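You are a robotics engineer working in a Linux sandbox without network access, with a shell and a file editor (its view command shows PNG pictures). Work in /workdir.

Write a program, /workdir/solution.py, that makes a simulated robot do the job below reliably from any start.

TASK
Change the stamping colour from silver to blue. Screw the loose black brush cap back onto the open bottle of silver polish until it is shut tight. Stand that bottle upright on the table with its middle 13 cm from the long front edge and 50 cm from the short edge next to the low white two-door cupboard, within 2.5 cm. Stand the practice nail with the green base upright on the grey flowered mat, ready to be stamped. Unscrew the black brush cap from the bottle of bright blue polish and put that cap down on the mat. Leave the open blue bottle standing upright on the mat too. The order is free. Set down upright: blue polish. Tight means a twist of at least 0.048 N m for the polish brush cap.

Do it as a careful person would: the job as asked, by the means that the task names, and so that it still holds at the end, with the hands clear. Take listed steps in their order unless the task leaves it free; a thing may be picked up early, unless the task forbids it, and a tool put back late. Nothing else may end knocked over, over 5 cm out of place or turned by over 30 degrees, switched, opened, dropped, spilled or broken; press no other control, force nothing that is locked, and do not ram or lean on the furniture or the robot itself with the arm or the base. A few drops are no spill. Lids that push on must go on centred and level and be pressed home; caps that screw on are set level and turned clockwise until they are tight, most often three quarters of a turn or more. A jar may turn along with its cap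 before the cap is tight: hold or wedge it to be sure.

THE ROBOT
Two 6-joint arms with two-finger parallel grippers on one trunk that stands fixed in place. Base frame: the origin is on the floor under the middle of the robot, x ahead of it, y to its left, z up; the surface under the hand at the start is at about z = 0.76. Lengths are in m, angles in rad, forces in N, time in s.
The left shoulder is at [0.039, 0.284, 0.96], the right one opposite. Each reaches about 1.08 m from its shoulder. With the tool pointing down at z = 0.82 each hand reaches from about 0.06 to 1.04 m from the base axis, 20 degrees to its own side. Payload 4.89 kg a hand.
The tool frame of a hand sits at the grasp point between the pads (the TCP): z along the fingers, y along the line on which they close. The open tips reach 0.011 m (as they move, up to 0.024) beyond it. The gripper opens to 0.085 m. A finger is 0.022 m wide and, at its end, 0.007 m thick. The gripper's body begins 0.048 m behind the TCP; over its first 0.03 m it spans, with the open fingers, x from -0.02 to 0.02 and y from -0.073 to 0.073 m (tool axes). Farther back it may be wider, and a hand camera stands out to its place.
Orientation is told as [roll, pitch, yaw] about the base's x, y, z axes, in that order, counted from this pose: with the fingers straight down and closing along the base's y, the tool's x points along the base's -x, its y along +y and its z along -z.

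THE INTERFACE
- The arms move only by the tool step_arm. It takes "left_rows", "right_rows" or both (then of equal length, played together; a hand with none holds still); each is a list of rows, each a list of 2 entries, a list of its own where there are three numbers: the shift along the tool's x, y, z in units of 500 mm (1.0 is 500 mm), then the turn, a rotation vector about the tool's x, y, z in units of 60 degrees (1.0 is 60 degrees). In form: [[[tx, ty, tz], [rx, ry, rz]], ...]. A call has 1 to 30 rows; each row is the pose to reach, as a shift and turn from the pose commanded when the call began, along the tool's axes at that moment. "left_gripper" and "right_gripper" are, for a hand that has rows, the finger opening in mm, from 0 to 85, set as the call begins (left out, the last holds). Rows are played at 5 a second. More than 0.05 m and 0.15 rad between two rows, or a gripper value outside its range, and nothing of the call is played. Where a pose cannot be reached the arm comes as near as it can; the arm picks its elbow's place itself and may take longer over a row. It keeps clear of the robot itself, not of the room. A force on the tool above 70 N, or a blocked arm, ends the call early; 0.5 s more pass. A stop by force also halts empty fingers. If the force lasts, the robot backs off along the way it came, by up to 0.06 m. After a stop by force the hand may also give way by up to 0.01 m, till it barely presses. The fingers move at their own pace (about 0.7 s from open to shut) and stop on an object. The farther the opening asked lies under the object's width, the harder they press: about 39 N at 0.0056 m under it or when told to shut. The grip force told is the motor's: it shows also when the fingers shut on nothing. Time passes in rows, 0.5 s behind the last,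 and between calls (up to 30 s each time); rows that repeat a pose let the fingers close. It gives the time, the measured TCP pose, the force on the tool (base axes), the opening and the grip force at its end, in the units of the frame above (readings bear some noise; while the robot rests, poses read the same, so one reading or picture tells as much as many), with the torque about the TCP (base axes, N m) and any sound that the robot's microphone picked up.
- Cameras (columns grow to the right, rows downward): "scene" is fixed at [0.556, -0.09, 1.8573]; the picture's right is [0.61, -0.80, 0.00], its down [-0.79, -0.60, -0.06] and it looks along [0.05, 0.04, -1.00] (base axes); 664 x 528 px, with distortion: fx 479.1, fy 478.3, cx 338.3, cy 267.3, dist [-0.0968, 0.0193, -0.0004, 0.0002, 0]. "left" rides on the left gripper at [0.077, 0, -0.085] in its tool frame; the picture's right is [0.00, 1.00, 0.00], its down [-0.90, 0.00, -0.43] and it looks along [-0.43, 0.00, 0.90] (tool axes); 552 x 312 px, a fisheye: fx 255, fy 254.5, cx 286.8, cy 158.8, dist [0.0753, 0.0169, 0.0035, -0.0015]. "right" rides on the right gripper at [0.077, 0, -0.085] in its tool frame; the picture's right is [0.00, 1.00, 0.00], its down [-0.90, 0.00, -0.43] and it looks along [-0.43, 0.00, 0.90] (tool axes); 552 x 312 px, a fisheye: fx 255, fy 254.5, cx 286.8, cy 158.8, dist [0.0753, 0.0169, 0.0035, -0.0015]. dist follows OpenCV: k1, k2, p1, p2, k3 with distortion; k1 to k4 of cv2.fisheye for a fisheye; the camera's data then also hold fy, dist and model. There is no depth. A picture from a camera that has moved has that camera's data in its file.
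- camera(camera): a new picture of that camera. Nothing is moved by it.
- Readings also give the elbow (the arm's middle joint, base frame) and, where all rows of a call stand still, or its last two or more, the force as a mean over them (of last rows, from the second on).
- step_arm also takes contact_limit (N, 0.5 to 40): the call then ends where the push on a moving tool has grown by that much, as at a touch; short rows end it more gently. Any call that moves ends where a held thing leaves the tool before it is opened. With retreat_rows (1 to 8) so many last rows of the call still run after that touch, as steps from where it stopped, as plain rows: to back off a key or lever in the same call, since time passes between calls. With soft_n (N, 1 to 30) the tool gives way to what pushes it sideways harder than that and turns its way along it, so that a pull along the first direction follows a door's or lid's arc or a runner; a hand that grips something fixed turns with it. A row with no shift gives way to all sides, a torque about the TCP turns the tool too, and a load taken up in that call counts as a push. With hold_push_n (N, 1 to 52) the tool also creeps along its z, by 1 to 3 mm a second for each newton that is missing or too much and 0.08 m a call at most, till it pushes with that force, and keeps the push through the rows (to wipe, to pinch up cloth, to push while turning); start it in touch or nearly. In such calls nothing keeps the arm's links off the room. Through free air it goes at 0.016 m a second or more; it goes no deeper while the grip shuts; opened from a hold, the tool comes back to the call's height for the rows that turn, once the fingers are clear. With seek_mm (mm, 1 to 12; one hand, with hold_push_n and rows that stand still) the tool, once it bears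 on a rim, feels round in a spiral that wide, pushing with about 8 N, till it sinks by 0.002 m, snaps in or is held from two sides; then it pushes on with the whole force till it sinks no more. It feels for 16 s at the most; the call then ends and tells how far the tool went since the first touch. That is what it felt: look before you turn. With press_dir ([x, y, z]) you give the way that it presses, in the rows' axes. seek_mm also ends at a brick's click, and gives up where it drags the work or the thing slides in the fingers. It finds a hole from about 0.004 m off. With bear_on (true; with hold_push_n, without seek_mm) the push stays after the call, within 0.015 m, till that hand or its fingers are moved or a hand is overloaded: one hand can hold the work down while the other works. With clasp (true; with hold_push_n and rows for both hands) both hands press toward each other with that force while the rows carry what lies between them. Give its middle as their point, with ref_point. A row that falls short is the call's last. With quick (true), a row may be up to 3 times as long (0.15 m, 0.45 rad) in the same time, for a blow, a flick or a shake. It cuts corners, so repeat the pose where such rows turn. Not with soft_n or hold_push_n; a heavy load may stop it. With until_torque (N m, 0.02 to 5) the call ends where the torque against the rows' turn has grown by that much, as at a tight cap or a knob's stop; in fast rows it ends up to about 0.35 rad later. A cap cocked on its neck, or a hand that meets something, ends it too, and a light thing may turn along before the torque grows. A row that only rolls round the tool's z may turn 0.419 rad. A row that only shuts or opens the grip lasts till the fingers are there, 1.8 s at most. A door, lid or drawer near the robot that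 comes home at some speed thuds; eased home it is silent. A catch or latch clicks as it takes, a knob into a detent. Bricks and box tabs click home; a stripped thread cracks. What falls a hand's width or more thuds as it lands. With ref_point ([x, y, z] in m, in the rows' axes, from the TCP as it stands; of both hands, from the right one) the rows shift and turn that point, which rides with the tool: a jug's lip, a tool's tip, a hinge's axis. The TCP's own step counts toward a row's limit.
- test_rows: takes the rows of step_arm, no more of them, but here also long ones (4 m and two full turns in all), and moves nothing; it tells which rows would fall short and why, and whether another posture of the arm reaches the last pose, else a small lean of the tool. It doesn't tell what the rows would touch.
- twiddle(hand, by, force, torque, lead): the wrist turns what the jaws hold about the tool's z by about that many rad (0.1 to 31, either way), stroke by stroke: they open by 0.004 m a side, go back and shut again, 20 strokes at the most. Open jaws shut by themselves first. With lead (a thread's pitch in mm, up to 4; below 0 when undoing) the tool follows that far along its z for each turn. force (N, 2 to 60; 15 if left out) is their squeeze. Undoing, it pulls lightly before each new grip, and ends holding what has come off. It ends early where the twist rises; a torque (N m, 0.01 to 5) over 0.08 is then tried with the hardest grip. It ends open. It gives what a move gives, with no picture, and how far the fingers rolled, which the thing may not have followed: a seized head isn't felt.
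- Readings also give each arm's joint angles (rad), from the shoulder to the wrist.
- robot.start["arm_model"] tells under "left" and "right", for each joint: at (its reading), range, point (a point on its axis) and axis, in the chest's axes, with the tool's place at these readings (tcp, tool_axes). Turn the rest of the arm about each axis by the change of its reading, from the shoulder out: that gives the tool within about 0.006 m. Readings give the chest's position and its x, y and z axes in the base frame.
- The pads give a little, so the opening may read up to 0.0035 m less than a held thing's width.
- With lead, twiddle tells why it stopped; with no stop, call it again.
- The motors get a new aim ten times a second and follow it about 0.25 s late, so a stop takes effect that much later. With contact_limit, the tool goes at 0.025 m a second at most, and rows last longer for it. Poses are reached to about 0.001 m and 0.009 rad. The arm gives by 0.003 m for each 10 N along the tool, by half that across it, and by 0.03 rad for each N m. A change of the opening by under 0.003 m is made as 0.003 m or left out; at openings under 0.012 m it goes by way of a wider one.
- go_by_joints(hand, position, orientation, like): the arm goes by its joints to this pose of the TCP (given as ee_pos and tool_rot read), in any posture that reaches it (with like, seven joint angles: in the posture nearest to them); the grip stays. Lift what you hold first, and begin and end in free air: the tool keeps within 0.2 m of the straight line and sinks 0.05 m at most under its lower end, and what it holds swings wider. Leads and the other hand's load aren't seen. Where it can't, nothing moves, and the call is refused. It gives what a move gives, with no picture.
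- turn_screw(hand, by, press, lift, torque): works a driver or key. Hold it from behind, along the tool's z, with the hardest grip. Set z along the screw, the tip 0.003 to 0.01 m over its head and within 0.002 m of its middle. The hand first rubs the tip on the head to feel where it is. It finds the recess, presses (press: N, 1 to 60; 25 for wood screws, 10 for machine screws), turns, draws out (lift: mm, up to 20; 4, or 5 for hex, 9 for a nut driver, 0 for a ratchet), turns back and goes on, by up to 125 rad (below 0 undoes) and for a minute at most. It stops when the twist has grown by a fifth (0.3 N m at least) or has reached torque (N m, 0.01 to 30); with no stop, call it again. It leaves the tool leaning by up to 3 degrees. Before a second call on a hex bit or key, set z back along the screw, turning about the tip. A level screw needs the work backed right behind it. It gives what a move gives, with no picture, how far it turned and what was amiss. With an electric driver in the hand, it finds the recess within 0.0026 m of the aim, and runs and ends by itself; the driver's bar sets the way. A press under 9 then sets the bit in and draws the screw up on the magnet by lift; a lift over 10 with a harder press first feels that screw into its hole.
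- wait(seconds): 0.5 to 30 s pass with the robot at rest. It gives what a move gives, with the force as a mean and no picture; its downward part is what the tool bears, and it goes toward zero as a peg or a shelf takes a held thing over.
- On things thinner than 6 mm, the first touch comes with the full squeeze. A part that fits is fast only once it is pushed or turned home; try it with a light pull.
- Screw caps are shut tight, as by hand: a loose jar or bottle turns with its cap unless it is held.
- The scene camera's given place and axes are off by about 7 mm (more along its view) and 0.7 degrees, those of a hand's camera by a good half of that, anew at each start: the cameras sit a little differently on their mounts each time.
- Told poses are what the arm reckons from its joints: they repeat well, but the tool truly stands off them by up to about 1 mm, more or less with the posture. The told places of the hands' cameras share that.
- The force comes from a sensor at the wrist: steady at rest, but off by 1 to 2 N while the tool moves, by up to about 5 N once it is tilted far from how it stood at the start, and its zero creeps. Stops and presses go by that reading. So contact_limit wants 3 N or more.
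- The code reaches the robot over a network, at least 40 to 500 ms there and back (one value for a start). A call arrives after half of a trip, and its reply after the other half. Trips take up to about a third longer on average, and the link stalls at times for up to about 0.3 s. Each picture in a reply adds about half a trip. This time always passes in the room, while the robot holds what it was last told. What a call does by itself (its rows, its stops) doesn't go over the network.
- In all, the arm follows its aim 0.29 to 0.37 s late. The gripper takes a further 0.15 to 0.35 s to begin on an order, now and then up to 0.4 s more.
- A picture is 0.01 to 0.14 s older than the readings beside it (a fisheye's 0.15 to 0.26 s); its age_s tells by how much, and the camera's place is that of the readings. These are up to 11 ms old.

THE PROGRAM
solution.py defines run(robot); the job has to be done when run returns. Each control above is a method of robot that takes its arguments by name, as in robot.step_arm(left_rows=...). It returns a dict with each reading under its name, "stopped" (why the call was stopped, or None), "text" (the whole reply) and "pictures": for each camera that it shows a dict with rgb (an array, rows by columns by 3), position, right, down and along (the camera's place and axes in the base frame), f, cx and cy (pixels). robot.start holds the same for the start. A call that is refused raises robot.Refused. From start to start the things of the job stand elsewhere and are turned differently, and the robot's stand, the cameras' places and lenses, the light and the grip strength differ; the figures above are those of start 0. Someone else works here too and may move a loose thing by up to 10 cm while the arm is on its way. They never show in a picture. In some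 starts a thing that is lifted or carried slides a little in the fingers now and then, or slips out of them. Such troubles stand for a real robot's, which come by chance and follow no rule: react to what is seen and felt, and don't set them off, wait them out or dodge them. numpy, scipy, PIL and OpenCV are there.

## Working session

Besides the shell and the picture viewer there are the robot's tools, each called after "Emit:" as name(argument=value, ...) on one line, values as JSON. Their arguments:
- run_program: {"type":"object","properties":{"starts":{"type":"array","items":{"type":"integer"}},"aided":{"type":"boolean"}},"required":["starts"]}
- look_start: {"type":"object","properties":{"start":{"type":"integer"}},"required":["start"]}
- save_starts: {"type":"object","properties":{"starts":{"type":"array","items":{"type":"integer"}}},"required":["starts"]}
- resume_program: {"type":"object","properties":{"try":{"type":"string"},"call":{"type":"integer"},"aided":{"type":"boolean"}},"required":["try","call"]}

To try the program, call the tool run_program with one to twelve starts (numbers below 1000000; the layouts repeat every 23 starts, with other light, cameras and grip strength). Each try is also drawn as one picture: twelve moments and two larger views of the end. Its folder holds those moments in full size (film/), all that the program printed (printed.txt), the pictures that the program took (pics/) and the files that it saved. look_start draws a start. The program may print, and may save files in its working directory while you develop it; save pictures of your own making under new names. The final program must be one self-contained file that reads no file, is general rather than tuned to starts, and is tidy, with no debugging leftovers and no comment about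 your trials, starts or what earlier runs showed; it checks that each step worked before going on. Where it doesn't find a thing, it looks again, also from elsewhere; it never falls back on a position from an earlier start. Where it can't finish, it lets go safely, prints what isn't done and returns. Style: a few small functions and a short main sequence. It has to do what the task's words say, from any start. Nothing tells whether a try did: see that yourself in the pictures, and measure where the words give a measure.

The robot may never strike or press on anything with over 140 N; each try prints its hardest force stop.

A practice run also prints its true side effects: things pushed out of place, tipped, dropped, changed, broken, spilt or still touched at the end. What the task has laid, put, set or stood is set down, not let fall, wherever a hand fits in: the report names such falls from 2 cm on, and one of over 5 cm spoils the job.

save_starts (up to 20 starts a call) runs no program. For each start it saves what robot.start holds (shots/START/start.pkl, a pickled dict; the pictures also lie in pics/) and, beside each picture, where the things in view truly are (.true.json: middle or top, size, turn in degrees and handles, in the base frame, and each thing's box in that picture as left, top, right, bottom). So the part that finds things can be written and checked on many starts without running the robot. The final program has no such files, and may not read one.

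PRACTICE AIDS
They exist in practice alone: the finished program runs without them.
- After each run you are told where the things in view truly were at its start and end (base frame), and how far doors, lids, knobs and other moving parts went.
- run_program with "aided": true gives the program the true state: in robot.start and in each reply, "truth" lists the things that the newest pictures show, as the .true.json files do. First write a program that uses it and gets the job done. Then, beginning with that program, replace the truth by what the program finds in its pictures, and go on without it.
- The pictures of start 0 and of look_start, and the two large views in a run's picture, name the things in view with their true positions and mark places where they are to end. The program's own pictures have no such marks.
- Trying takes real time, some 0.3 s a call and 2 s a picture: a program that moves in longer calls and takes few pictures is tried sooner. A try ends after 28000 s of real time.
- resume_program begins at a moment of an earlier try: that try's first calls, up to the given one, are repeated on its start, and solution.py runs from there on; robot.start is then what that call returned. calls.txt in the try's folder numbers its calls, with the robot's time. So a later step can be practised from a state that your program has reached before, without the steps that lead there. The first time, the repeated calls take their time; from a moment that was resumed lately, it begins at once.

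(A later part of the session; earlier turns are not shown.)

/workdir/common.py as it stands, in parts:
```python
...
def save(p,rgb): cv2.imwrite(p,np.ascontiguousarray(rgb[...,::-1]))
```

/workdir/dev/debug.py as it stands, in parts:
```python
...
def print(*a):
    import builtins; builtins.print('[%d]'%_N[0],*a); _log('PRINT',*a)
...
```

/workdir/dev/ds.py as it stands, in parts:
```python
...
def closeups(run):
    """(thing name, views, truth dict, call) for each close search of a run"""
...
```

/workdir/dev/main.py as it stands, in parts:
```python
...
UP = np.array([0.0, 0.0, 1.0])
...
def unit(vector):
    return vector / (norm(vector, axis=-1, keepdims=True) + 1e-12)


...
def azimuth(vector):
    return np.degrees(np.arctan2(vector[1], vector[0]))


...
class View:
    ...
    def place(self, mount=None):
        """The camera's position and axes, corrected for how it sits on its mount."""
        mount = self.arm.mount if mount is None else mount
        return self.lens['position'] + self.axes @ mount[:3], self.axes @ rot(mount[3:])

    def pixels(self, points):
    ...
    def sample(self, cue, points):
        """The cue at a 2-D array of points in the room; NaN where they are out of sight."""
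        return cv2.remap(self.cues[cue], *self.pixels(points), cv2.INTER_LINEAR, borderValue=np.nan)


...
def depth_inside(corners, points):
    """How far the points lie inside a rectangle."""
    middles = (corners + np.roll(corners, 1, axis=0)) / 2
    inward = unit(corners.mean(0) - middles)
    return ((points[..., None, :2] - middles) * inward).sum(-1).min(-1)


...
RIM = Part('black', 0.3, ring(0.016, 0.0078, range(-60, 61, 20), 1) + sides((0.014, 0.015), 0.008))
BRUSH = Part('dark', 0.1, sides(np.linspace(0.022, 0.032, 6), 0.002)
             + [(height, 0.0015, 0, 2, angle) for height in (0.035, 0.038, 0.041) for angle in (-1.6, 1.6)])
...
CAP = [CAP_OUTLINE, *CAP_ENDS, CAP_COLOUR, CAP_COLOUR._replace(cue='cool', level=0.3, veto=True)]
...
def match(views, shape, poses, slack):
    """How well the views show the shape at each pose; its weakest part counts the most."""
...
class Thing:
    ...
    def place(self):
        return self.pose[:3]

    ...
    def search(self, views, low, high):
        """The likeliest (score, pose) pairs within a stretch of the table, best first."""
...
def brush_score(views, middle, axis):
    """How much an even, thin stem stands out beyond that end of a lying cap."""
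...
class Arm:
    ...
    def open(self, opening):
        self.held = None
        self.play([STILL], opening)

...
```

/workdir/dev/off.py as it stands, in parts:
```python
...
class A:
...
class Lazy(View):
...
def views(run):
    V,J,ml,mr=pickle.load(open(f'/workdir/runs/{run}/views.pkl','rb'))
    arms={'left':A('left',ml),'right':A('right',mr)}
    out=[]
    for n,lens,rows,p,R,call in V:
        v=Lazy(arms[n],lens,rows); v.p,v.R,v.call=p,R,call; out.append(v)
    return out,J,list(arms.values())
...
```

```bash
cd /workdir && cat dev/debug.py dev/off.py dev/ds.py dev/lg.sh; ls; ls tries 2>/dev/null | tail -30
```

```text
# ======== development hooks
import pickle as _pk, time as _tm, functools as _ft
_LOG=open('log.txt','w'); _VIEWS=[]; _N=[0]; _R=[None]
def _f(x):
    if isinstance(x,np.ndarray): return np.array2string(x if x.size<13 else x.ravel()[:3],precision=4,suppress_small=True,max_line_width=300).replace('\n','')
    if isinstance(x,(float,np.floating)): return '%.3f'%x
    if isinstance(x,(Thing,Arm)): return x.name
    if isinstance(x,View): return 'v%d'%x.n
    if isinstance(x,Job) or callable(x): return ''
    if isinstance(x,list) and x and isinstance(x[0],tuple) and len(x[0])==4: return next((k for k,v in globals().items() if v is x),'shape')
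    if isinstance(x,list) and x and isinstance(x[0],Part): return '+'.join(next((k for k,v in globals().items() if v is y),'p') for y in x[:2])
    if isinstance(x,(list,tuple)): return '('+' '.join(_f(y) for y in x[:3])+')'
    return str(x)
def _log(*a): _LOG.write('[%d] '%_N[0]+' '.join(_f(x) for x in a)+'\n'); _LOG.flush()
def _wrap(owner,name,nargs=9,enter=False):
    f=getattr(owner,name) if owner else globals()[name]
    @_ft.wraps(f)
    def g(*a,**k):
        if enter: _log('>>',name,*a[:nargs]); return f(*a,**k)
        r=f(*a,**k); _log(name,*a[:nargs],'->',r); return r
    setattr(owner,name,g) if owner else globals().__setitem__(name,g)
_look=Arm.look
def _look2(self,rows=FINGER_ROW):
    v=_look(self,rows); v.n=len(_VIEWS); _VIEWS.append((self.name,v.lens,rows,self.position,self.axes,_N[0])); return v
Arm.look=_look2
_play=Arm.play
def _play2(self,rows,opening=None,**o):
    try: return _play(self,rows,opening,**o)
    finally:
        s=self.readings['stopped']
        if s or o or (opening is not None and len(rows)==1):
            _log('  play',self.name,opening,o and list(o),self.position,'yaw %.0f'%yaw_of(self.axes),'F',self.read('wrist_force'),'Tz',self.read('wrist_torque')[2],'w %.1f/%.0f'%(1000*self.read('width'),self.read('grasp_force')),'TOUCH' if s and 'changed by as much' in s else s or '')
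Arm.play=_play2
for _n in ('find_mat','find_corner','cap_on_neck','brush_score'): _wrap(None,_n,0)
_search=Thing.search
def _search2(self,views,low,high):
    r=_search(self,views,low,high); _log('search',self.name,views[0],'n%d'%len(views),r[0][0],r[0][1][:2],'az %.0f'%azimuth(r[0][1][3:]) if self.lying else '','2nd',r[1][0],r[1][1][:2].round(2)); return r
Thing.search=_search2
def print(*a):
    import builtins; builtins.print('[%d]'%_N[0],*a); _log('PRINT',*a)
for _n in ('aim_brush','roomiest'): _wrap(Job,_n,0)
for _n in ('shut_silver','place_silver','open_blue','place_cap','place_blue','place_nail','make_safe','hold','pick_cap','turn_cap','lay_cap','pull_cap','take_cap_off','take','insert_cap','screw_on','unscrew'): _wrap(Job,_n,3,True)
_refine=refine
def refine(views,shape,pose,shifts,swings=()):
    r=_refine(views,shape,pose,shifts,swings)
    import sys
    if not any(sys._getframe(k).f_code.co_name=='search' for k in (2,3)): _log('    refine',views,shape,'->',r)
    return r
class _Robot:
    def __init__(s,r): s._r=r; s.start=r.start; s.Refused=r.Refused
    def __getattr__(s,n):
        def g(**k):
            _N[0]+=1; o=getattr(s._r,n)(**k)
            if n=='camera' and 'truth' in o:
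                T=[(t['name'].split()[-2 if 'stand' in t['name'] else 0],t['centre'],t.get('tilt')) for t in o['truth'] if any(w in t['name'] for w in ('silver','blue','green','brush cap'))]
                for t in T:
                    if t not in _R: _R.append(t); _log('      TRUE',str(t))
            return o
        return g
_run=run; _init=Job.__init__
def _init2(self,robot): _init(self,robot); _R[0]=self
Job.__init__=_init2
def run(robot):
    try: _run(_Robot(robot))
    finally:
        j=_R[0]; _log('mounts',j.left.mount,j.right.mount)
        _pk.dump((_VIEWS,{k:getattr(j,k,None) for k in ('mat','corner','free','area')},j.left.mount,j.right.mount),open('views.pkl','wb'))
import sys,pickle,importlib,warnings; sys.path[:0]=['/workdir','/workdir/dev']
warnings.simplefilter('ignore')
from main import *
import main
from common import grid as tile,save
np.set_printoptions(precision=4,suppress=True,linewidth=200)
class A:
    def __init__(s,n,m): s.name=n; s.mount=m
class Lazy(View):
    def __init__(s,arm,lens,rows): s.arm,s.lens,s.rows=arm,lens,rows; s.axes=np.array([lens[k] for k in ('right','down','along')]).T
    def __getattr__(s,k):
        if k!='cues': raise AttributeError(k)
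        View.__init__(s,s.arm,s.lens,s.rows); return s.cues
def views(run):
    V,J,ml,mr=pickle.load(open(f'/workdir/runs/{run}/views.pkl','rb'))
    arms={'left':A('left',ml),'right':A('right',mr)}
    out=[]
    for n,lens,rows,p,R,call in V:
        v=Lazy(arms[n],lens,rows); v.p,v.R,v.call=p,R,call; out.append(v)
    return out,J,list(arms.values())
def show(a,k,o=0): return np.repeat(np.uint8(np.clip(np.nan_to_num(a)*k+o,0,255))[::-1,::-1,None],3,2)
def crop(v,P,r=32,s=4):
    u,w=v.pixels(np.array(P)); M=np.array([[s,0,s*(r-u)],[0,s,s*(r-w)]],float)
    return cv2.warpAffine(v.lens['rgb'],M,(2*r*s,2*r*s),flags=cv2.INTER_CUBIC)
import sys,re,ast; sys.path.insert(0,'/workdir/dev')
from off import *
def closeups(run):
    """(thing name, views, truth dict, call) for each close search of a run"""
    V,J,arms=views(run); T={}; out=[]
    for l in open(f'/workdir/runs/{run}/log.txt'):
        if 'TRUE' in l:
            t=ast.literal_eval(l.split('TRUE')[1].strip()); T[t[0]]=t[1:]
        m=re.match(r'\[(\d+)\] search (\w+ \w+) v(\d+) n(\d+) ([-\d.]+) \[([^\]]*)\]',l)
        if m: out.append(dict(name=m[2],views=V[int(m[3]):int(m[3])+int(m[4])],T=dict(T),call=int(m[1]),score=float(m[5]),xy=np.array(m[6].split(),float),J=J))
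    return out
#!/bin/bash
# lg.sh run from-call to-call [grep]
grep -v "TRUE" /workdir/runs/$1/log.txt | awk -F'[][]' -v a=$2 -v b=$3 '$2>=a && $2<=b' | grep -E "${4:-.}" | sed 's/  */ /g; s/ 0\. 0\. 1\. //g; s/contact_limit/cl/; s/None //' | cut -c1-${W:-150}
common.py
dev
pics
runs
shots
solution.py
start0
view
```

```bash
cd /workdir && ls runs | tail -20; grep -n "aim_brush\|RIM\|PRINT\|insert_cap\|pick_cap" runs/019_start15/log.txt | cut -c1-220 | head -40; cat > /tmp/a.py <<'E'
import sys; sys.path.insert(0,'/workdir/dev')
from off import *
V,J,arms=views('019_start15')
ims=[cv2.resize(V[i].lens['rgb'],None,fx=1.3,fy=1.3) for i in (29,31,33,30)]
save(tile(ims,2))
E
cat common.py | head -40; timeout 100 python /tmp/a.py
```

```text
016_start1
016_start4
017_start0
017_start1
017_start3
017_start4
018_start0
018_start2
018_start3
018_start5
018_start7
018_start8
019_start10
019_start11
019_start12
019_start13
019_start14
019_start15
019_start8
019_start9
34:[64] >> pick_cap  right
49:[85] >> insert_cap  right silver bottle
51:[87]     refine (v29) RIM+BRUSH -> (0.685 [ 0.6144 -0.0199  0.8623  0.0459 -0.0218 -0.9987])
56:[90]     refine (v31) RIM+BRUSH -> (0.341 [ 0.6147 -0.0194  0.8625 -0.0212  0.0078 -0.9997])
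60:[93]     refine (v33) RIM+BRUSH -> (0.185 [ 0.6085 -0.0163  0.8628  0.177  -0.0919 -0.9799])
61:[93] PRINT shut_silver: the brush is not seen under the cap
87:[130] >> pick_cap  right
103:[151] >> insert_cap  right silver bottle
106:[153]     refine (v46) RIM+BRUSH -> (0.727 [ 0.6021  0.0165  0.8618  0.0277 -0.0176 -0.9995])
109:[154] aim_brush -> [0.6021 0.0165 0.8618]
260:[395] PRINT Done.
import numpy as np, cv2, json, pickle
def project(cam, P):
    P=np.asarray(P,float); d=P-np.asarray(cam['position'])
    x=d@np.asarray(cam['right']); y=d@np.asarray(cam['down']); z=d@np.asarray(cam['along'])
    k=np.asarray(cam['dist'])
    if cam['model']=='fisheye':
        r=np.hypot(x,y); th=np.arctan2(r,z); t2=th*th
        td=th*(1+t2*(k[0]+t2*(k[1]+t2*(k[2]+t2*k[3]))))
        s=td/np.maximum(r,1e-9); u=x*s; v=y*s
    else:
        a=x/z;b=y/z;r2=a*a+b*b; g=1+r2*(k[0]+r2*(k[1]+r2*k[4]))
        u=a*g+2*k[2]*a*b+k[3]*(r2+2*a*a); v=b*g+k[2]*(r2+2*b*b)+2*k[3]*a*b
    return np.stack([cam['cx']+cam['f']*u,cam['cy']+cam['fy']*v],-1)
def top(cam,x0,x1,y0,y1,z,res):
    xs=np.arange(x1,x0,-res); ys=np.arange(y1,y0,-res)
    X,Y=np.meshgrid(xs,ys,indexing='ij')
    uv=project(cam,np.stack([X,Y,np.full_like(X,z)],-1)).astype(np.float32)
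    return cv2.remap(cam['rgb'],uv[...,0],uv[...,1],cv2.INTER_CUBIC)
def load(s):
    d=pickle.load(open(f'/workdir/shots/{s}/start.pkl','rb'))
    T={}
    for c in ['scene','left','right']:
        for t in json.load(open(f'/workdir/shots/{s}/pics/000_{c}.true.json'))['things']:
            T[t['name']]=t
    return d,T
def loadpic(p):
    c=json.load(open(p[:-4]+'.json')); c['rgb']=cv2.imread(p)[...,::-1].copy()
    for k in ['position','right','down','along','dist']: c[k]=np.array(c[k])
    return c
def grid(ims,n):
    ims=list(ims)
    while len(ims)%n: ims.append(np.zeros_like(ims[0]))
    return np.vstack([np.hstack(ims[i:i+n]) for i in range(0,len(ims),n)])
def save(p,rgb): cv2.imwrite(p,np.ascontiguousarray(rgb[...,::-1]))Traceback (most recent call last):
  File "/tmp/a.py", line 5, in <module>
    save(tile(ims,2))
    ~~~~^^^^^^^^^^^^^
TypeError: save() missing 1 required positional argument: 'rgb'
```

```bash
cd /workdir && sed -n 34,64p runs/019_start15/log.txt | cut -c1-250; sed -i "s#save(tile(ims,2))#save('/workdir/view/a.png',tile(ims,2))#" /tmp/a.py; timeout 100 python /tmp/a.py
```

```text
[64] >> pick_cap  right
[71] search loose cap v24 n3 0.617 [ 0.9282 -0.1213] az 28 2nd 0.136 [ 0.94 -0.11]
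[71] brush_score -> 0.076
[71] brush_score -> -0.035
[72] >> take  right loose cap
[74]   play right None (contact_limit) [ 0.9173 -0.127   0.8571] yaw 28 F [0.5 0.1 2.6] Tz 0.000 w 29.5/0 
[75]     refine (v27) CAP_OUTLINE+p -> (0.643 [ 0.9288 -0.1207  0.7695  0.893   0.45    0.    ])
[76]   play right None (contact_limit) [ 0.9173 -0.1276  0.7875] yaw 28 F [-0.3  0.1  2.8] Tz -0.040 w 29.5/0 
[77]   play right 10.500 {} [ 0.9172 -0.1275  0.7879] yaw 28 F [0.1 0.5 5.2] Tz -0.050 w 16.1/20 
[78] >> hold  silver bottle left
[82]   play left None (contact_limit) [0.6418 0.0463 0.7946] yaw 70 F [-0.8 -1.   0.4] Tz 0.020 w 60.7/0 
[83]       TRUE ('polish', [0.691, -0.059, 0.863], 0)
[83]     refine (v28) GLASS+SILVER -> (0.544 [ 0.6156 -0.018   0.76    0.      0.      1.    ])
[84]   play left None (contact_limit) [ 0.6207 -0.0107  0.7832] yaw 70 F [-0.5 -0.8  0.3] Tz -0.030 w 60.7/0 
[85]   play left 20 {} [ 0.6208 -0.0107  0.7832] yaw 70 F [-0.7 -0.8  0.5] Tz 0.000 w 27.6/29 
[85] >> insert_cap  right silver bottle
[87]       TRUE ('polish', [0.616, -0.021, 0.849], 1)
[87]     refine (v29) RIM+BRUSH -> (0.685 [ 0.6144 -0.0199  0.8623  0.0459 -0.0218 -0.9987])
[88]       TRUE ('silver', [0.617, -0.021, 0.784], 0)
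[88]     refine (v30) OPENING -> (0.203 [ 0.6164 -0.0221  0.7565  0.      0.      1.    ])
[88]     refine (v29) OPENING -> (0.891 [ 0.6147 -0.0199  0.7584  0.      0.      1.    ])
[90]       TRUE ('polish', [0.616, -0.02, 0.852], 2)
[90]     refine (v31) RIM+BRUSH -> (0.341 [ 0.6147 -0.0194  0.8625 -0.0212  0.0078 -0.9997])
[91]     refine (v32) OPENING -> (0.249 [ 0.6169 -0.0213  0.7565  0.      0.      1.    ])
[91]     refine (v31) OPENING -> (0.891 [ 0.6148 -0.02    0.7585  0.      0.      1.    ])
[93]       TRUE ('polish', [0.617, -0.021, 0.854], 1)
[93]     refine (v33) RIM+BRUSH -> (0.185 [ 0.6085 -0.0163  0.8628  0.177  -0.0919 -0.9799])
[93] PRINT shut_silver: the brush is not seen under the cap
[93] >> make_safe 
[95]   play left 50 {} [ 0.6208 -0.0107  0.7832] yaw 70 F [-0.5 -0.9  0.3] Tz -0.030 w 50.4/0 
[98] >> lay_cap  right 0
```

View /workdir/view/a.png

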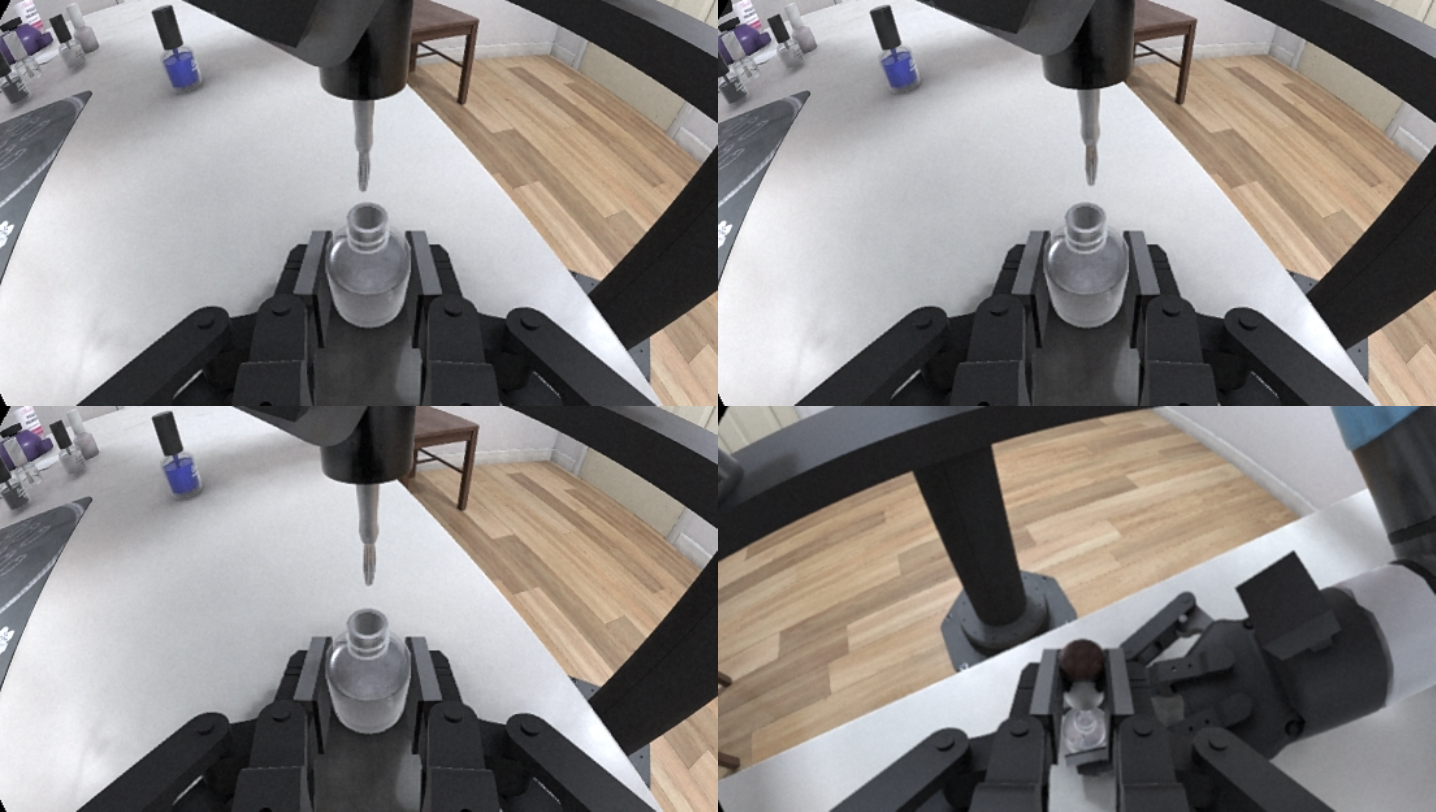

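```bash
cd /workdir && cat > /tmp/a.py <<'E'
import sys; sys.path.insert(0,'/workdir/dev')
from off import *
V,J,arms=views('019_start15')
ims=[]
for i,j in ((29,30),(31,32),(33,32)):
    v=V[i]; R=V[j].R; ahead=np.cross(UP,R[:,1])
    g=np.r_[0.6147,-0.0196,0.865,0,0,-1]
    sh=np.arange(-.008,.0081,.0005); sw=np.arange(-.2,.21,.02)
    P=g+np.array([np.r_[s*ahead+r*UP,w*ahead] for s in sh for r in sh for w in sw])
    S=match([v],[RIM,BRUSH],P,0.001); k=S.argmax(); print(i,S[k],P[k])
    print(S.reshape(len(sh),len(sh),-1).max((0,2)).round(2))
    for shape in ([RIM],[BRUSH]): print(match([v],shape,P[k:k+1],0.001))
    c=v.cues['black']; ims.append(np.uint8(np.clip(c*100,0,255))[:200,180:400])
    print(c[20:80:4,290].round(2))
save('/workdir/view/a.png',cv2.resize(np.repeat(np.hstack(ims)[...,None],3,2),None,fx=2,fy=2))
E
timeout 100 python /tmp/a.py
```

```text
29 0.7989661693572998 [ 0.6151 -0.0198  0.862   0.0176 -0.0095 -1.    ]
[0.3  0.32 0.34 0.36 0.41 0.44 0.46 0.54 0.66 0.78 0.8  0.77 0.   0.   0.   0.   0.   0.   0.   0.   0.   0.   0.   0.   0.   0.   0.   0.   0.   0.   0.   0.   0.  ]
[0.7825]
[0.8484]
[1.44 1.44 1.48 1.5  1.58 1.75 1.88 1.96 1.95 1.81 1.64 1.58 1.56 1.61 0.61]
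31 0.4575556442141533 [ 0.6138 -0.0191  0.8625  0.     -0.     -1.    ]
[0.18 0.19 0.19 0.2  0.23 0.25 0.26 0.29 0.35 0.38 0.43 0.46 0.   0.   0.   0.   0.   0.   0.   0.   0.   0.   0.   0.   0.   0.   0.   0.   0.   0.   0.   0.   0.  ]
[0.3272]
[0.8486]
[1.49 1.54 1.58 1.56 1.68 1.73 2.17 2.2  2.18 2.09 1.88 1.82 0.93 0.54 0.54]
33 0.3606569394469261 [ 0.6125 -0.0184  0.8625  0.0529 -0.0284 -1.    ]
[0.15 0.12 0.14 0.14 0.13 0.13 0.15 0.16 0.2  0.32 0.35 0.36 0.   0.   0.   0.   0.   0.   0.   0.   0.   0.   0.   0.   0.   0.   0.   0.   0.   0.   0.   0.   0.  ]
[0.2258]
[0.7653]
[1.55 1.55 1.63 1.69 1.73 1.9  2.07 2.21 2.2  2.04 0.64 0.47 0.43 0.37 0.26]
```

View /workdir/view/a.png

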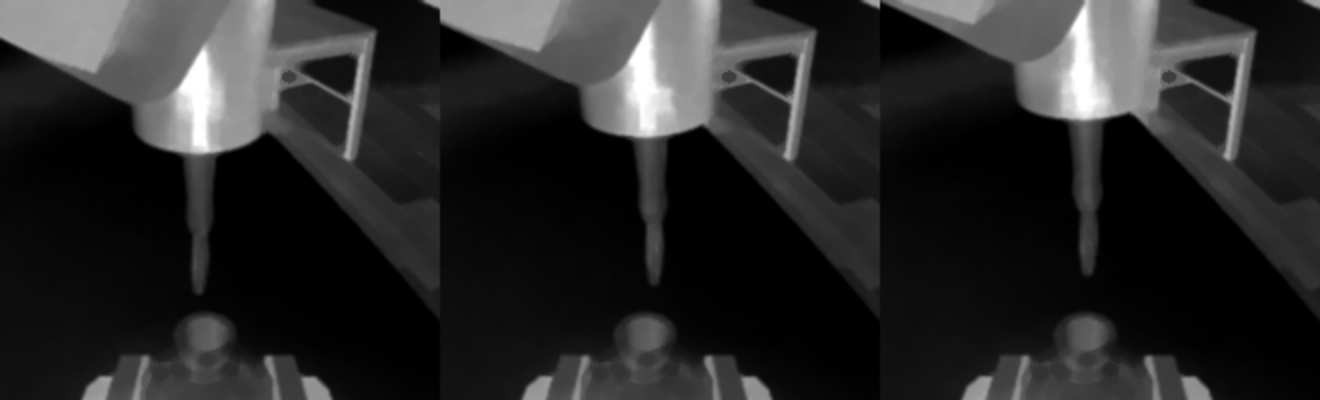

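```bash
cd /workdir && cat > /tmp/b.py <<'E'
import sys,glob,os,pickle; sys.path.insert(0,'/workdir/dev')
from ds import *
D=[]
for r in sorted(glob.glob('/workdir/runs/01[7-9]_*')):
    r=os.path.basename(r)
    try: C=closeups(r)
    except Exception as e: print(r,e); continue
    for c in C:
        if c['name']!='loose cap' or len(c['views'])!=3 or c['score']<0.42: continue
        t=Thing('c',[CAP],None,True)
        s,p=t.search(c['views'],c['xy']-0.007,c['xy']+0.007)[0]
        T=c['T'].get('polish')
        d=np.array(T[0])[:2]-p[:2] if T else None
        a=d@p[3:5] if T else 0
        if a<0: p[3:]*=-1
        print(r,c['call'],'%.2f'%s,p[:2],'az %.0f'%azimuth(p[3:]),'d %.3f'%np.hypot(*d),'mat' if depth_inside(c['J']['mat'],p[:3])>0 else '   ','%.3f %.3f'%(brush_score(c['views'],p[:3],p[3:]),brush_score(c['views'],p[:3],-p[3:])),flush=True)
        D.append((r,c['call'],p,[(v.arm.name,v.arm.mount,v.lens,v.rows) for v in c['views']],np.hypot(*d)))
pickle.dump(D,open('/tmp/brush.pkl','wb'))
E
timeout 560 python /tmp/b.py
```

```text
017_start0 103 0.64 [ 0.8797 -0.0698] az -156 d 0.240 mat -0.031 0.064
017_start1 67 0.62 [ 0.9269 -0.1213] az -157 d 0.299 mat -0.011 0.014
017_start1 266 0.69 [ 0.8578 -0.1362] az -19 d 0.014 mat 0.020 -0.117
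017_start3 66 0.61 [ 0.8761 -0.0206] az -153 d 0.300 mat -0.014 -0.005
017_start4 65 0.60 [ 0.8283 -0.1214] az 22 d 0.014 mat 0.048 -0.005
017_start4 249 0.70 [ 0.7569 -0.1354] az -20 d 0.015 mat 0.025 -0.038
018_start0 96 0.60 [ 0.8783 -0.0702] az -158 d 0.240 mat -0.014 0.001
018_start0 132 0.76 [ 0.6983 -0.0896] az -0 d 0.014     0.030 -0.037
018_start0 343 0.67 [ 0.8232 -0.1031] az -21 d 0.014 mat 0.027 -0.047
018_start2 73 0.62 [ 0.9282 -0.122 ] az -154 d 0.298 mat -0.022 0.031
018_start2 284 0.69 [ 0.871  -0.1624] az -18 d 0.012 mat 0.042 -0.023
018_start3 84 0.62 [ 0.8766 -0.021 ] az -158 d 0.299 mat -0.007 0.002
018_start3 104 0.77 [0.696  0.0013] az 130 d 0.013     0.034 -0.021
018_start3 125 0.74 [ 0.6576 -0.0192] az 47 d 0.014     0.021 -0.030
018_start3 172 0.77 [0.6985 0.0498] az -0 d 0.013     0.041 -0.045
018_start3 220 0.77 [0.6972 0.0502] az -1 d 0.014     0.021 -0.039
018_start3 507 0.69 [ 0.8221 -0.053 ] az -18 d 0.014 mat 0.026 -0.019
018_start5 71 0.62 [ 0.9277 -0.0726] az -154 d 0.298 mat -0.028 0.004
018_start5 295 0.68 [ 0.8667 -0.1133] az -20 d 0.016 mat 0.022 -0.074
018_start7 87 0.62 [ 0.8282 -0.0213] az 23 d 0.015 mat 0.076 -0.008
018_start7 207 0.77 [0.6481 0.0391] az -1 d 0.014     0.045 -0.025
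018_start7 255 0.77 [0.6486 0.0501] az -1 d 0.014     0.054 -0.029
018_start7 303 0.77 [0.6479 0.0494] az -1 d 0.014     0.040 -0.029
018_start7 509 0.69 [ 0.769  -0.0626] az -20 d 0.014 mat 0.006 -0.087
019_start10 71 0.49 [ 0.8796 -0.1224] az 14 d 0.014 mat 0.036 0.056
019_start10 91 0.77 [ 0.6991 -0.0499] az 131 d 0.014     0.055 -0.028
019_start10 112 0.74 [ 0.6598 -0.1286] az 47 d 0.013     0.023 -0.022
019_start10 311 0.68 [ 0.8189 -0.1631] az -21 d 0.014 mat 0.031 -0.058
019_start11 69 0.61 [ 0.8286 -0.0217] az 23 d 0.014 mat 0.079 0.001
019_start11 272 0.70 [ 0.7715 -0.0575] az -18 d 0.014 mat 0.021 -0.051
019_start12 70 0.63 [ 0.8778 -0.0712] az 23 d 0.015 mat 0.065 -0.006
019_start12 99 0.60 [ 0.9307 -0.0402] az -4 d 0.020 mat -0.148 -0.095
019_start12 105 0.50 [ 0.931  -0.0404] az -1 d 0.020 mat -0.125 -0.044
019_start12 132 0.69 [ 1.0175 -0.0273] az -13 d 0.016 mat -0.114 -0.092
019_start12 138 0.63 [ 1.0193 -0.0271] az -11 d 0.014 mat -0.055 -0.126
019_start12 156 0.64 [ 1.0203 -0.0274] az -11 d 0.013 mat -0.044 -0.148
019_start12 174 0.64 [ 1.0198 -0.0276] az -10 d 0.013 mat -0.064 -0.122
019_start12 311 0.70 [ 0.8205 -0.1061] az -20 d 0.014 mat 0.024 -0.029
019_start13 71 0.60 [ 0.9272 -0.0713] az -157 d 0.299 mat -0.001 -0.020
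019_start13 91 0.73 [ 0.6964 -0.039 ] az 130 d 0.014     0.074 -0.031
019_start13 112 0.71 [ 0.6975 -0.0698] az 47 d 0.014     0.064 -0.035
019_start13 331 0.69 [ 0.866  -0.1031] az -19 d 0.015 mat 0.055 -0.014
019_start14 70 0.63 [ 0.8774 -0.0719] az -156 d 0.238 mat -0.015 0.076
019_start14 285 0.69 [ 0.815  -0.1103] az -18 d 0.014 mat 0.036 -0.058
019_start15 71 0.62 [ 0.928  -0.1213] az -152 d 0.299 mat -0.034 0.070
019_start15 137 0.77 [ 0.6958 -0.1014] az 0 d 0.014     0.036 -0.028
019_start15 331 0.71 [ 0.8704 -0.1551] az -18 d 0.014 mat 0.059 -0.018
019_start8 71 0.63 [ 0.8784 -0.1221] az 23 d 0.014 mat 0.047 0.000
019_start8 280 0.70 [ 0.8185 -0.1572] az -19 d 0.014 mat 0.040 -0.022
019_start9 71 0.59 [ 0.9275 -0.0704] az -157 d 0.300 mat 0.000 -0.025
019_start9 91 0.73 [ 0.6973 -0.0383] az 130 d 0.014     0.098 -0.023
019_start9 112 0.72 [ 0.6986 -0.059 ] az 47 d 0.013     0.076 -0.037
019_start9 305 0.67 [ 0.867  -0.1092] az -19 d 0.013 mat 0.032 -0.051
```

```bash
cd /workdir && cat > /tmp/bl.py <<'E'
import sys,pickle; sys.path.insert(0,'/workdir/dev')
from off import *
def load():
    out=[]
    for r,call,p,vs,d in pickle.load(open('/tmp/brush.pkl','rb')):
        if d>0.1: p[3:]*=np.sign(p[3])
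        out.append((r,call,p,[Lazy(A(n,m),l,rows) for n,m,l,rows in vs]))
    return out
E
cat > /tmp/c.py <<'E'
import sys; sys.path.insert(0,'/tmp')
from bl import *
ims=[]
for r,call,p,vs in load():
    if (r,call) in [('018_start3',84),('019_start10',71),('019_start12',99),('019_start12',132),('019_start13',71),('019_start9',71),('019_start8',71),('019_start9',305)]:
        a=p[3:]; b=np.cross(UP,a)
        s,t=np.meshgrid(np.arange(-.055,.055,.00025),np.arange(-.012,.012,.00025))
        P=p[:3]+s[...,None]*a+t[...,None]*b
        ims.append(np.hstack([cv2.remap(v.lens['rgb'],*v.pixels(P),cv2.INTER_CUBIC) for v in vs]))
save('/workdir/view/a.png',np.uint8(np.clip(np.vstack(ims)*1.4,0,255)))
E
timeout 100 python /tmp/c.py
```

```text
(no output)
```

View /workdir/view/a.png

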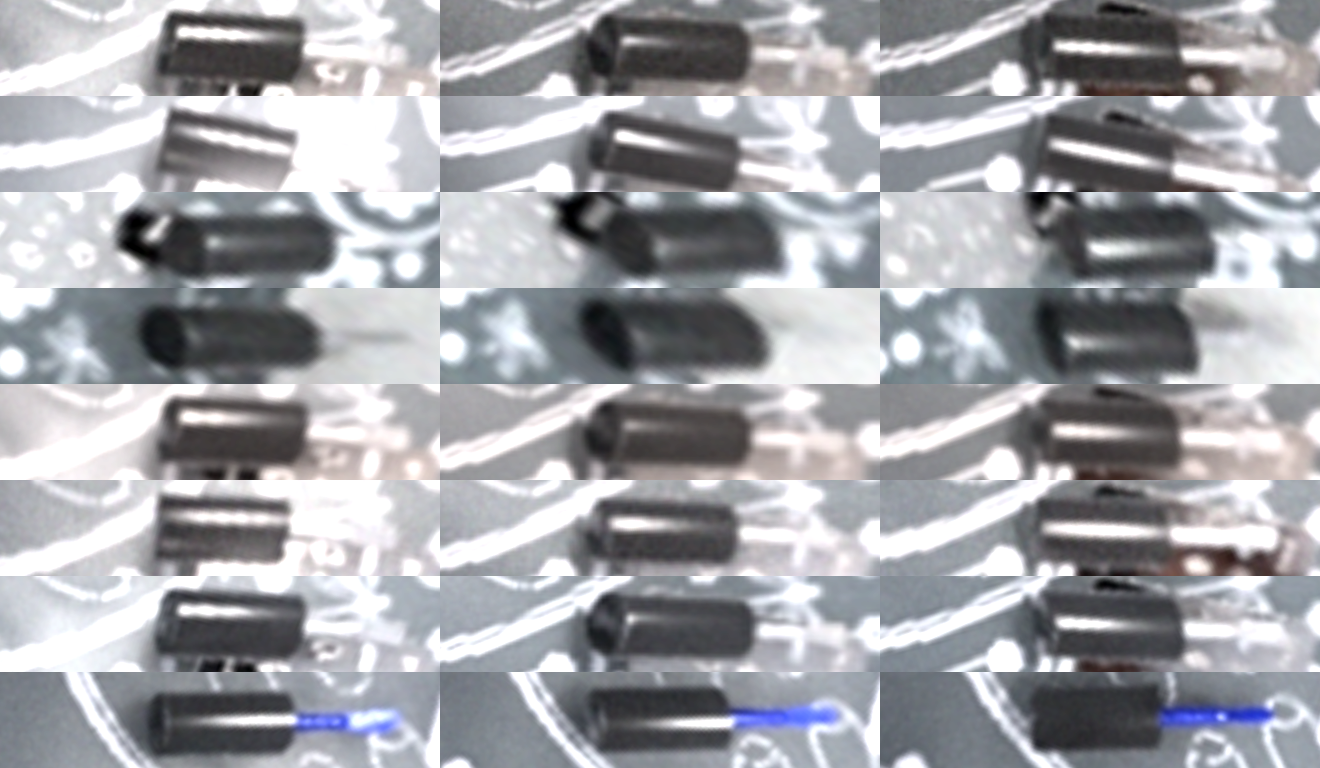

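```bash
cd /workdir && cat > /tmp/c.py <<'E'
import sys; sys.path.insert(0,'/tmp')
from bl import *
def feats(views,middle,axis):
    stem = middle + np.linspace(0.021, 0.036, 16)[:, None] * axis
    F=[]
    for view in views:
        across = 0.0035 * unit(np.cross(axis, view.place()[0] - middle))
        pts=np.array([stem - across, stem, stem + across])
        left, centre, right = view.sample('dark', pts)
        ridge = np.minimum(abs(centre - left), abs(centre - right))
        blue=view.sample('blue',pts)[1]
        F.append([np.nanmean(np.minimum(ridge, 0.2)), np.nanstd(centre), np.nanmean(centre), np.nanmean(np.clip(centre,0.3,0.7)), np.nanmean(blue)])
    return np.nanmean(F,0)
for r,call,p,vs in load():
    a,b=feats(vs,p[:3],p[3:]),feats(vs,p[:3],-p[3:])
    w=np.array([1,-0.25,0,-0.3,1])
    print(r,call,a.round(2),b.round(2),'%.3f  %.3f'%((a-b)@[1,-.5,0,0,0],(a-b)@w))
E
timeout 300 python /tmp/c.py
```

```text
017_start0 103 [ 0.1   0.05 -0.02  0.3   0.02] [0.1  0.25 0.11 0.37 0.03] 0.101  0.064
017_start1 67 [0.11 0.12 0.06 0.32 0.01] [0.12 0.24 0.13 0.37 0.02] 0.047  0.023
017_start1 266 [0.09 0.14 0.58 0.55 0.67] [0.07 0.32 0.25 0.41 0.04] 0.114  0.660
017_start3 66 [0.09 0.14 0.18 0.33 0.02] [0.12 0.24 0.09 0.36 0.04] 0.022  -0.013
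017_start4 65 [ 0.08  0.07  0.14  0.35 -0.  ] [0.12 0.24 0.11 0.36 0.01] 0.048  -0.010
017_start4 249 [0.09 0.12 0.68 0.58 0.68] [0.1  0.23 0.12 0.34 0.04] 0.050  0.596
018_start0 96 [0.07 0.08 0.09 0.3  0.02] [0.11 0.24 0.11 0.38 0.03] 0.036  0.007
018_start0 132 [0.07 0.06 0.2  0.31 0.02] [ 0.01  0.09  0.2   0.31 -0.01] 0.066  0.092
018_start0 343 [0.09 0.12 0.58 0.54 0.7 ] [0.09 0.26 0.47 0.5  0.05] 0.067  0.671
018_start2 73 [ 0.14  0.14 -0.05  0.31  0.01] [0.11 0.23 0.06 0.34 0.02] 0.078  0.055
018_start2 284 [0.09 0.1  0.49 0.48 0.64] [0.05 0.15 0.47 0.5  0.04] 0.063  0.653
018_start3 84 [0.1  0.13 0.06 0.32 0.02] [0.12 0.24 0.15 0.39 0.03] 0.034  0.013
018_start3 104 [0.08 0.08 0.27 0.33 0.02] [ 0.01  0.06  0.1   0.3  -0.01] 0.051  0.072
018_start3 125 [0.04 0.04 0.26 0.31 0.02] [ 0.01  0.06  0.23  0.31 -0.01] 0.045  0.068
018_start3 172 [0.08 0.08 0.14 0.3  0.02] [ 0.01  0.1   0.18  0.31 -0.01] 0.079  0.103
018_start3 220 [0.05 0.07 0.13 0.3  0.02] [ 0.01  0.09  0.17  0.31 -0.01] 0.052  0.075
018_start3 507 [0.1  0.14 0.6  0.56 0.64] [0.06 0.16 0.54 0.55 0.04] 0.048  0.637
018_start5 71 [ 0.15  0.19 -0.    0.33  0.03] [0.11 0.24 0.05 0.35 0.04] 0.062  0.042
018_start5 295 [0.08 0.11 0.53 0.51 0.69] [0.08 0.29 0.36 0.45 0.05] 0.086  0.658
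018_start7 87 [0.1  0.05 0.02 0.3  0.01] [0.13 0.24 0.1  0.36 0.02] 0.070  0.021
018_start7 207 [0.08 0.06 0.13 0.3  0.  ] [ 0.01  0.07  0.16  0.3  -0.01] 0.066  0.080
018_start7 255 [0.08 0.06 0.14 0.3  0.  ] [ 0.01  0.07  0.14  0.3  -0.01] 0.079  0.093
018_start7 303 [0.07 0.06 0.13 0.3  0.  ] [ 0.01  0.07  0.14  0.3  -0.01] 0.065  0.076
018_start7 509 [0.08 0.15 0.55 0.53 0.67] [0.09 0.33 0.44 0.48 0.03] 0.080  0.659
019_start10 71 [0.1  0.1  0.11 0.34 0.04] [0.11 0.1  0.21 0.4  0.04] -0.017  0.003
019_start10 91 [0.1  0.09 0.2  0.31 0.02] [ 0.01  0.06 -0.02  0.3   0.  ] 0.084  0.107
019_start10 112 [0.05 0.05 0.25 0.3  0.01] [ 0.01  0.05  0.11  0.3  -0.  ] 0.041  0.055
019_start10 311 [0.07 0.09 0.66 0.59 0.68] [0.1  0.29 0.37 0.45 0.05] 0.075  0.616
019_start11 69 [0.11 0.06 0.02 0.3  0.03] [0.14 0.25 0.17 0.38 0.05] 0.065  0.025
019_start11 272 [0.08 0.12 0.53 0.53 0.67] [0.09 0.27 0.43 0.48 0.05] 0.064  0.627
019_start12 70 [0.12 0.07 0.02 0.3  0.  ] [0.12 0.24 0.09 0.36 0.02] 0.077  0.039
019_start12 99 [0.07 0.43 0.56 0.51 0.01] [ 0.07  0.31  0.38  0.37 -0.01] -0.057  -0.046
019_start12 105 [ 0.07  0.39  0.36  0.44 -0.  ] [ 0.07  0.18  0.25  0.4  -0.07] -0.098  0.013
019_start12 132 [ 0.07  0.34  0.47  0.43 -0.01] [0.06 0.28 0.51 0.53 0.02] -0.014  -0.001
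019_start12 138 [ 0.07  0.21  0.38  0.38 -0.02] [0.06 0.33 0.62 0.56 0.01] 0.064  0.054
019_start12 156 [ 0.06  0.16  0.33  0.35 -0.01] [0.06 0.36 0.69 0.59 0.02] 0.101  0.092
019_start12 174 [ 0.06  0.22  0.38  0.38 -0.02] [0.05 0.29 0.65 0.58 0.01] 0.049  0.057
019_start12 311 [0.08 0.11 0.59 0.55 0.72] [0.06 0.18 0.52 0.53 0.03] 0.053  0.718
019_start13 71 [0.1  0.16 0.06 0.32 0.01] [0.13 0.23 0.12 0.38 0.02] 0.001  -0.010
019_start13 91 [0.11 0.08 0.38 0.39 0.01] [ 0.01  0.07  0.27  0.32 -0.01] 0.099  0.108
019_start13 112 [0.09 0.05 0.29 0.33 0.01] [ 0.    0.07  0.26  0.32 -0.01] 0.094  0.112
019_start13 331 [0.11 0.11 0.45 0.48 0.57] [0.03 0.1  0.59 0.57 0.04] 0.070  0.623
019_start14 70 [0.13 0.07 0.   0.3  0.03] [0.12 0.24 0.1  0.36 0.04] 0.095  0.054
019_start14 285 [0.1  0.12 0.61 0.56 0.7 ] [0.08 0.26 0.52 0.52 0.04] 0.088  0.694
019_start15 71 [0.14 0.09 0.03 0.31 0.01] [0.09 0.23 0.09 0.35 0.01] 0.118  0.096
019_start15 137 [0.07 0.06 0.24 0.31 0.01] [ 0.01  0.07  0.21  0.3  -0.  ] 0.067  0.079
019_start15 331 [0.12 0.12 0.55 0.54 0.63] [0.07 0.17 0.43 0.47 0.04] 0.080  0.634
019_start8 71 [ 0.07  0.05  0.03  0.3  -0.01] [0.13 0.24 0.12 0.36 0.01] 0.038  -0.008
019_start8 280 [0.11 0.14 0.65 0.59 0.69] [0.07 0.18 0.48 0.5  0.03] 0.062  0.690
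019_start9 71 [ 0.1   0.17  0.09  0.33 -0.01] [0.13 0.23 0.1  0.37 0.  ] 0.003  -0.008
019_start9 91 [0.13 0.06 0.35 0.36 0.02] [ 0.01  0.07  0.28  0.33 -0.04] 0.118  0.166
019_start9 112 [ 0.09  0.03  0.26  0.3  -0.01] [ 0.01  0.08  0.28  0.33 -0.02] 0.105  0.103
019_start9 305 [0.09 0.11 0.48 0.51 0.62] [0.09 0.27 0.43 0.48 0.02] 0.077  0.622
```

```bash
cd /workdir && sed -n 30,110p runs/019_start12/log.txt | cut -c1-190; sed -n 74,100p runs/019_start12/calls.txt | cut -c1-200
```

```text
[63] search silver bottle v21 n3 0.625 [ 0.5669 -0.0205]  2nd -0.003 [ 0.55 -0.02]
[63]     refine (v21 v22 v23) CAP_OUTLINE -> (0.108 [ 0.5718 -0.0264  0.8224 -0.0925  0.2651 -0.9598])
[63] cap_on_neck -> None
[63] >> pick_cap  right
[70] search loose cap v24 n3 0.631 [ 0.8779 -0.0712] az 23 2nd 0.236 [ 0.89 -0.06]
[70] brush_score -> 0.046
[70] brush_score -> -0.007
[71] >> take  right loose cap
[73]   play right None (contact_limit) [ 0.8662 -0.0766  0.8574] yaw 23 F [-0.1  0.5  1.5] Tz 0.010 w 29.9/0 
[74]     refine (v27) CAP_OUTLINE+p -> (0.661 [ 0.8786 -0.0695  0.7695  0.8944  0.4474  0.    ])
[75]   play right None (contact_limit) [ 0.867  -0.0755  0.7871] yaw 23 F [0.6 0.1 2.2] Tz 0.070 w 29.9/0 
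[76]   play right 10.500 {} [ 0.8668 -0.0756  0.7881] yaw 23 F [0.3 0.5 3.2] Tz 0.000 w 15.6/18 
[77] >> hold  silver bottle left
[78]   play right None {} [ 0.8667 -0.0755  0.8797] yaw 23 F [0.1 0.  1.1] Tz 0.010 w 10.9/0 stopped in row 2 (right hand): the held thing left the tool; the commanded pose is now the measur
[78] PRINT shut_silver: the loose cap has slipped from the fingers
[78] >> make_safe 
[79]   play right 40 {} [ 0.8669 -0.0755  0.8796] yaw 23 F [-0.1  0.   0.9] Tz 0.010 w 40.8/0 
[80] >> shut_silver 
[82]       TRUE ('polish', [0.951, -0.041, 0.769], 88)
[86] search silver bottle v28 n3 0.554 [ 0.5669 -0.0204]  2nd 0.022 [ 0.55 -0.02]
[86] roomiest -> [ 0.568 -0.02   0.76 ]
[86]     refine (v28 v29 v30) CAP_OUTLINE -> (0.151 [ 0.5641 -0.0287  0.8229 -0.1168  0.3386 -0.9336])
[86] cap_on_neck -> None
[86] >> pick_cap  right
[93] search loose cap v31 n3 -0.189 [ 0.9105 -0.0399] az 11 2nd -0.253 [ 0.86 -0.04]
[99] search loose cap v34 n3 0.599 [ 0.9345 -0.039 ] az -9 2nd 0.531 [ 1.01 -0.15]
[105] search loose cap v37 n3 0.503 [ 0.931  -0.0404] az -0 2nd 0.227 [ 0.95 -0.04]
[105] brush_score -> -0.124
[105] brush_score -> -0.043
[105] >> turn_cap  179.631
[105] >> take  right loose cap
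[107]   play right None (contact_limit) [ 0.9182 -0.0403  0.8574] yaw -0 F [-0.5  0.   1.3] Tz 0.040 w 29.6/0 
[108]       TRUE ('polish', [1.178, -0.06, 0.81], 0)
[108]       TRUE ('polish', [1.179, -0.005, 0.81], 0)
[108]     refine (v40) CAP_OUTLINE+p -> (0.553 [ 0.9299 -0.0383  0.7695 -0.9989 -0.0465  0.    ])
[109]   play right None (contact_limit) [ 0.9186 -0.0406  0.7873] yaw -1 F [ 0.  -0.7  3.7] Tz 0.070 w 29.6/0 
[110]   play right 10.500 {} [ 0.9184 -0.0404  0.7888] yaw -1 F [-0.3 -0.1  6.3] Tz 0.020 w 16.1/18 
[110] >> lay_cap  right 130
[110] roomiest -> [ 0.698 -0.05   0.76 ]
[111]   play right None {} [ 0.9188 -0.0407  0.8768] yaw -1 F [-0.2  0.1  0.5] Tz 0.010 w 10.4/0 stopped in row 3 (right hand): the held thing left the tool; the commanded pose is now the me
[111] PRINT shut_silver: the loose cap has slipped from the fingers
[111] >> make_safe 
[112]   play right 40 {} [ 0.9188 -0.0407  0.8768] yaw -1 F [-0.5 -0.1  0.7] Tz 0.010 w 40.3/0 
[113] >> shut_silver 
[119] search silver bottle v41 n3 0.558 [ 0.5672 -0.0208]  2nd -0.050 [ 0.58 -0.  ]
[119] roomiest -> [ 0.568 -0.02   0.76 ]
[119]     refine (v41 v42 v43) CAP_OUTLINE -> (0.163 [ 0.5642 -0.0287  0.8217 -0.1089  0.3371 -0.9351])
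[119] cap_on_neck -> None
[119] >> pick_cap  right
[122]       TRUE ('polish', [1.033, -0.03, 0.769], 90)
[126] search loose cap v44 n3 -0.705 [ 0.8893 -0.0282] az 105 2nd -0.803 [ 0.91 -0.04]
[132] search loose cap v47 n3 0.691 [ 1.0175 -0.0273] az -13 2nd 0.418 [ 1.   -0.03]
[138] search loose cap v50 n3 0.627 [ 1.0195 -0.0271] az 169 2nd 0.391 [ 1.01 -0.02]
[138] brush_score -> -0.131
[138] brush_score -> -0.051
[139] >> turn_cap  -11.019
[139] >> take  right loose cap
[141] PRINT shut_silver: the right hand did not get through
[141] >> make_safe 
[142]   play right 40 {} [ 0.9989 -0.0287  0.8799] yaw -1 F [-0.8 -0.5  1.3] Tz 0.060 w 40.3/0 
[143] >> shut_silver 
[149] search silver bottle v53 n3 0.614 [ 0.567  -0.0206]  2nd 0.018 [ 0.56 -0.03]
[149] roomiest -> [ 0.568 -0.02   0.76 ]
[149]     refine (v53 v54 v55) CAP_OUTLINE -> (0.170 [ 0.5649 -0.0305  0.821  -0.0981  0.3175 -0.9432])
[149] cap_on_neck -> None
[149] >> pick_cap  right
[156] search loose cap v56 n3 0.635 [ 1.0203 -0.0274] az 169 2nd 0.362 [ 1.03 -0.03]
[156] brush_score -> -0.148
[156] brush_score -> -0.045
[157] >> turn_cap  -11.165
[157] >> take  right loose cap
[159] PRINT shut_silver: the right hand did not get through
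[159] >> make_safe 
[160]   play right 40 {} [ 1.0001 -0.0295  0.8796] yaw -1 F [0.6 0.3 1.1] Tz 0.010 w 40.3/0 
[161] >> shut_silver 
[167] search silver bottle v59 n3 0.575 [ 0.5673 -0.0205]  2nd 0.026 [ 0.55 -0.02]
[167] roomiest -> [ 0.568 -0.02   0.76 ]
[167]     refine (v59 v60 v61) CAP_OUTLINE -> (0.097 [ 0.5711 -0.0232  0.8206 -0.0681  0.2818 -0.957 ])
[167] cap_on_neck -> None
[167] >> pick_cap  right
[174] search loose cap v62 n3 0.637 [ 1.0197 -0.0275] az 170 2nd 0.401 [ 1.01 -0.02]
74 144.2 s camera
75 149.9 s step_arm
76 151.9 s step_arm
77 153.3 s step_arm
78 154.6 s step_arm
79 155.8 s step_arm
80 156.8 s step_arm
81 159.4 s step_arm
82 159.6 s camera
83 162.3 s step_arm
84 162.5 s camera
85 165.2 s step_arm
86 165.3 s camera
87 169.4 s step_arm
88 171.4 s step_arm
89 171.6 s camera
90 174.3 s step_arm
91 174.4 s camera
92 177.1 s step_arm
93 177.3 s camera
94 182.5 s step_arm
95 182.6 s camera
96 185.6 s step_arm
97 185.7 s camera
98 188.8 s step_arm
99 189.0 s camera
100 195.2 s step_arm
```

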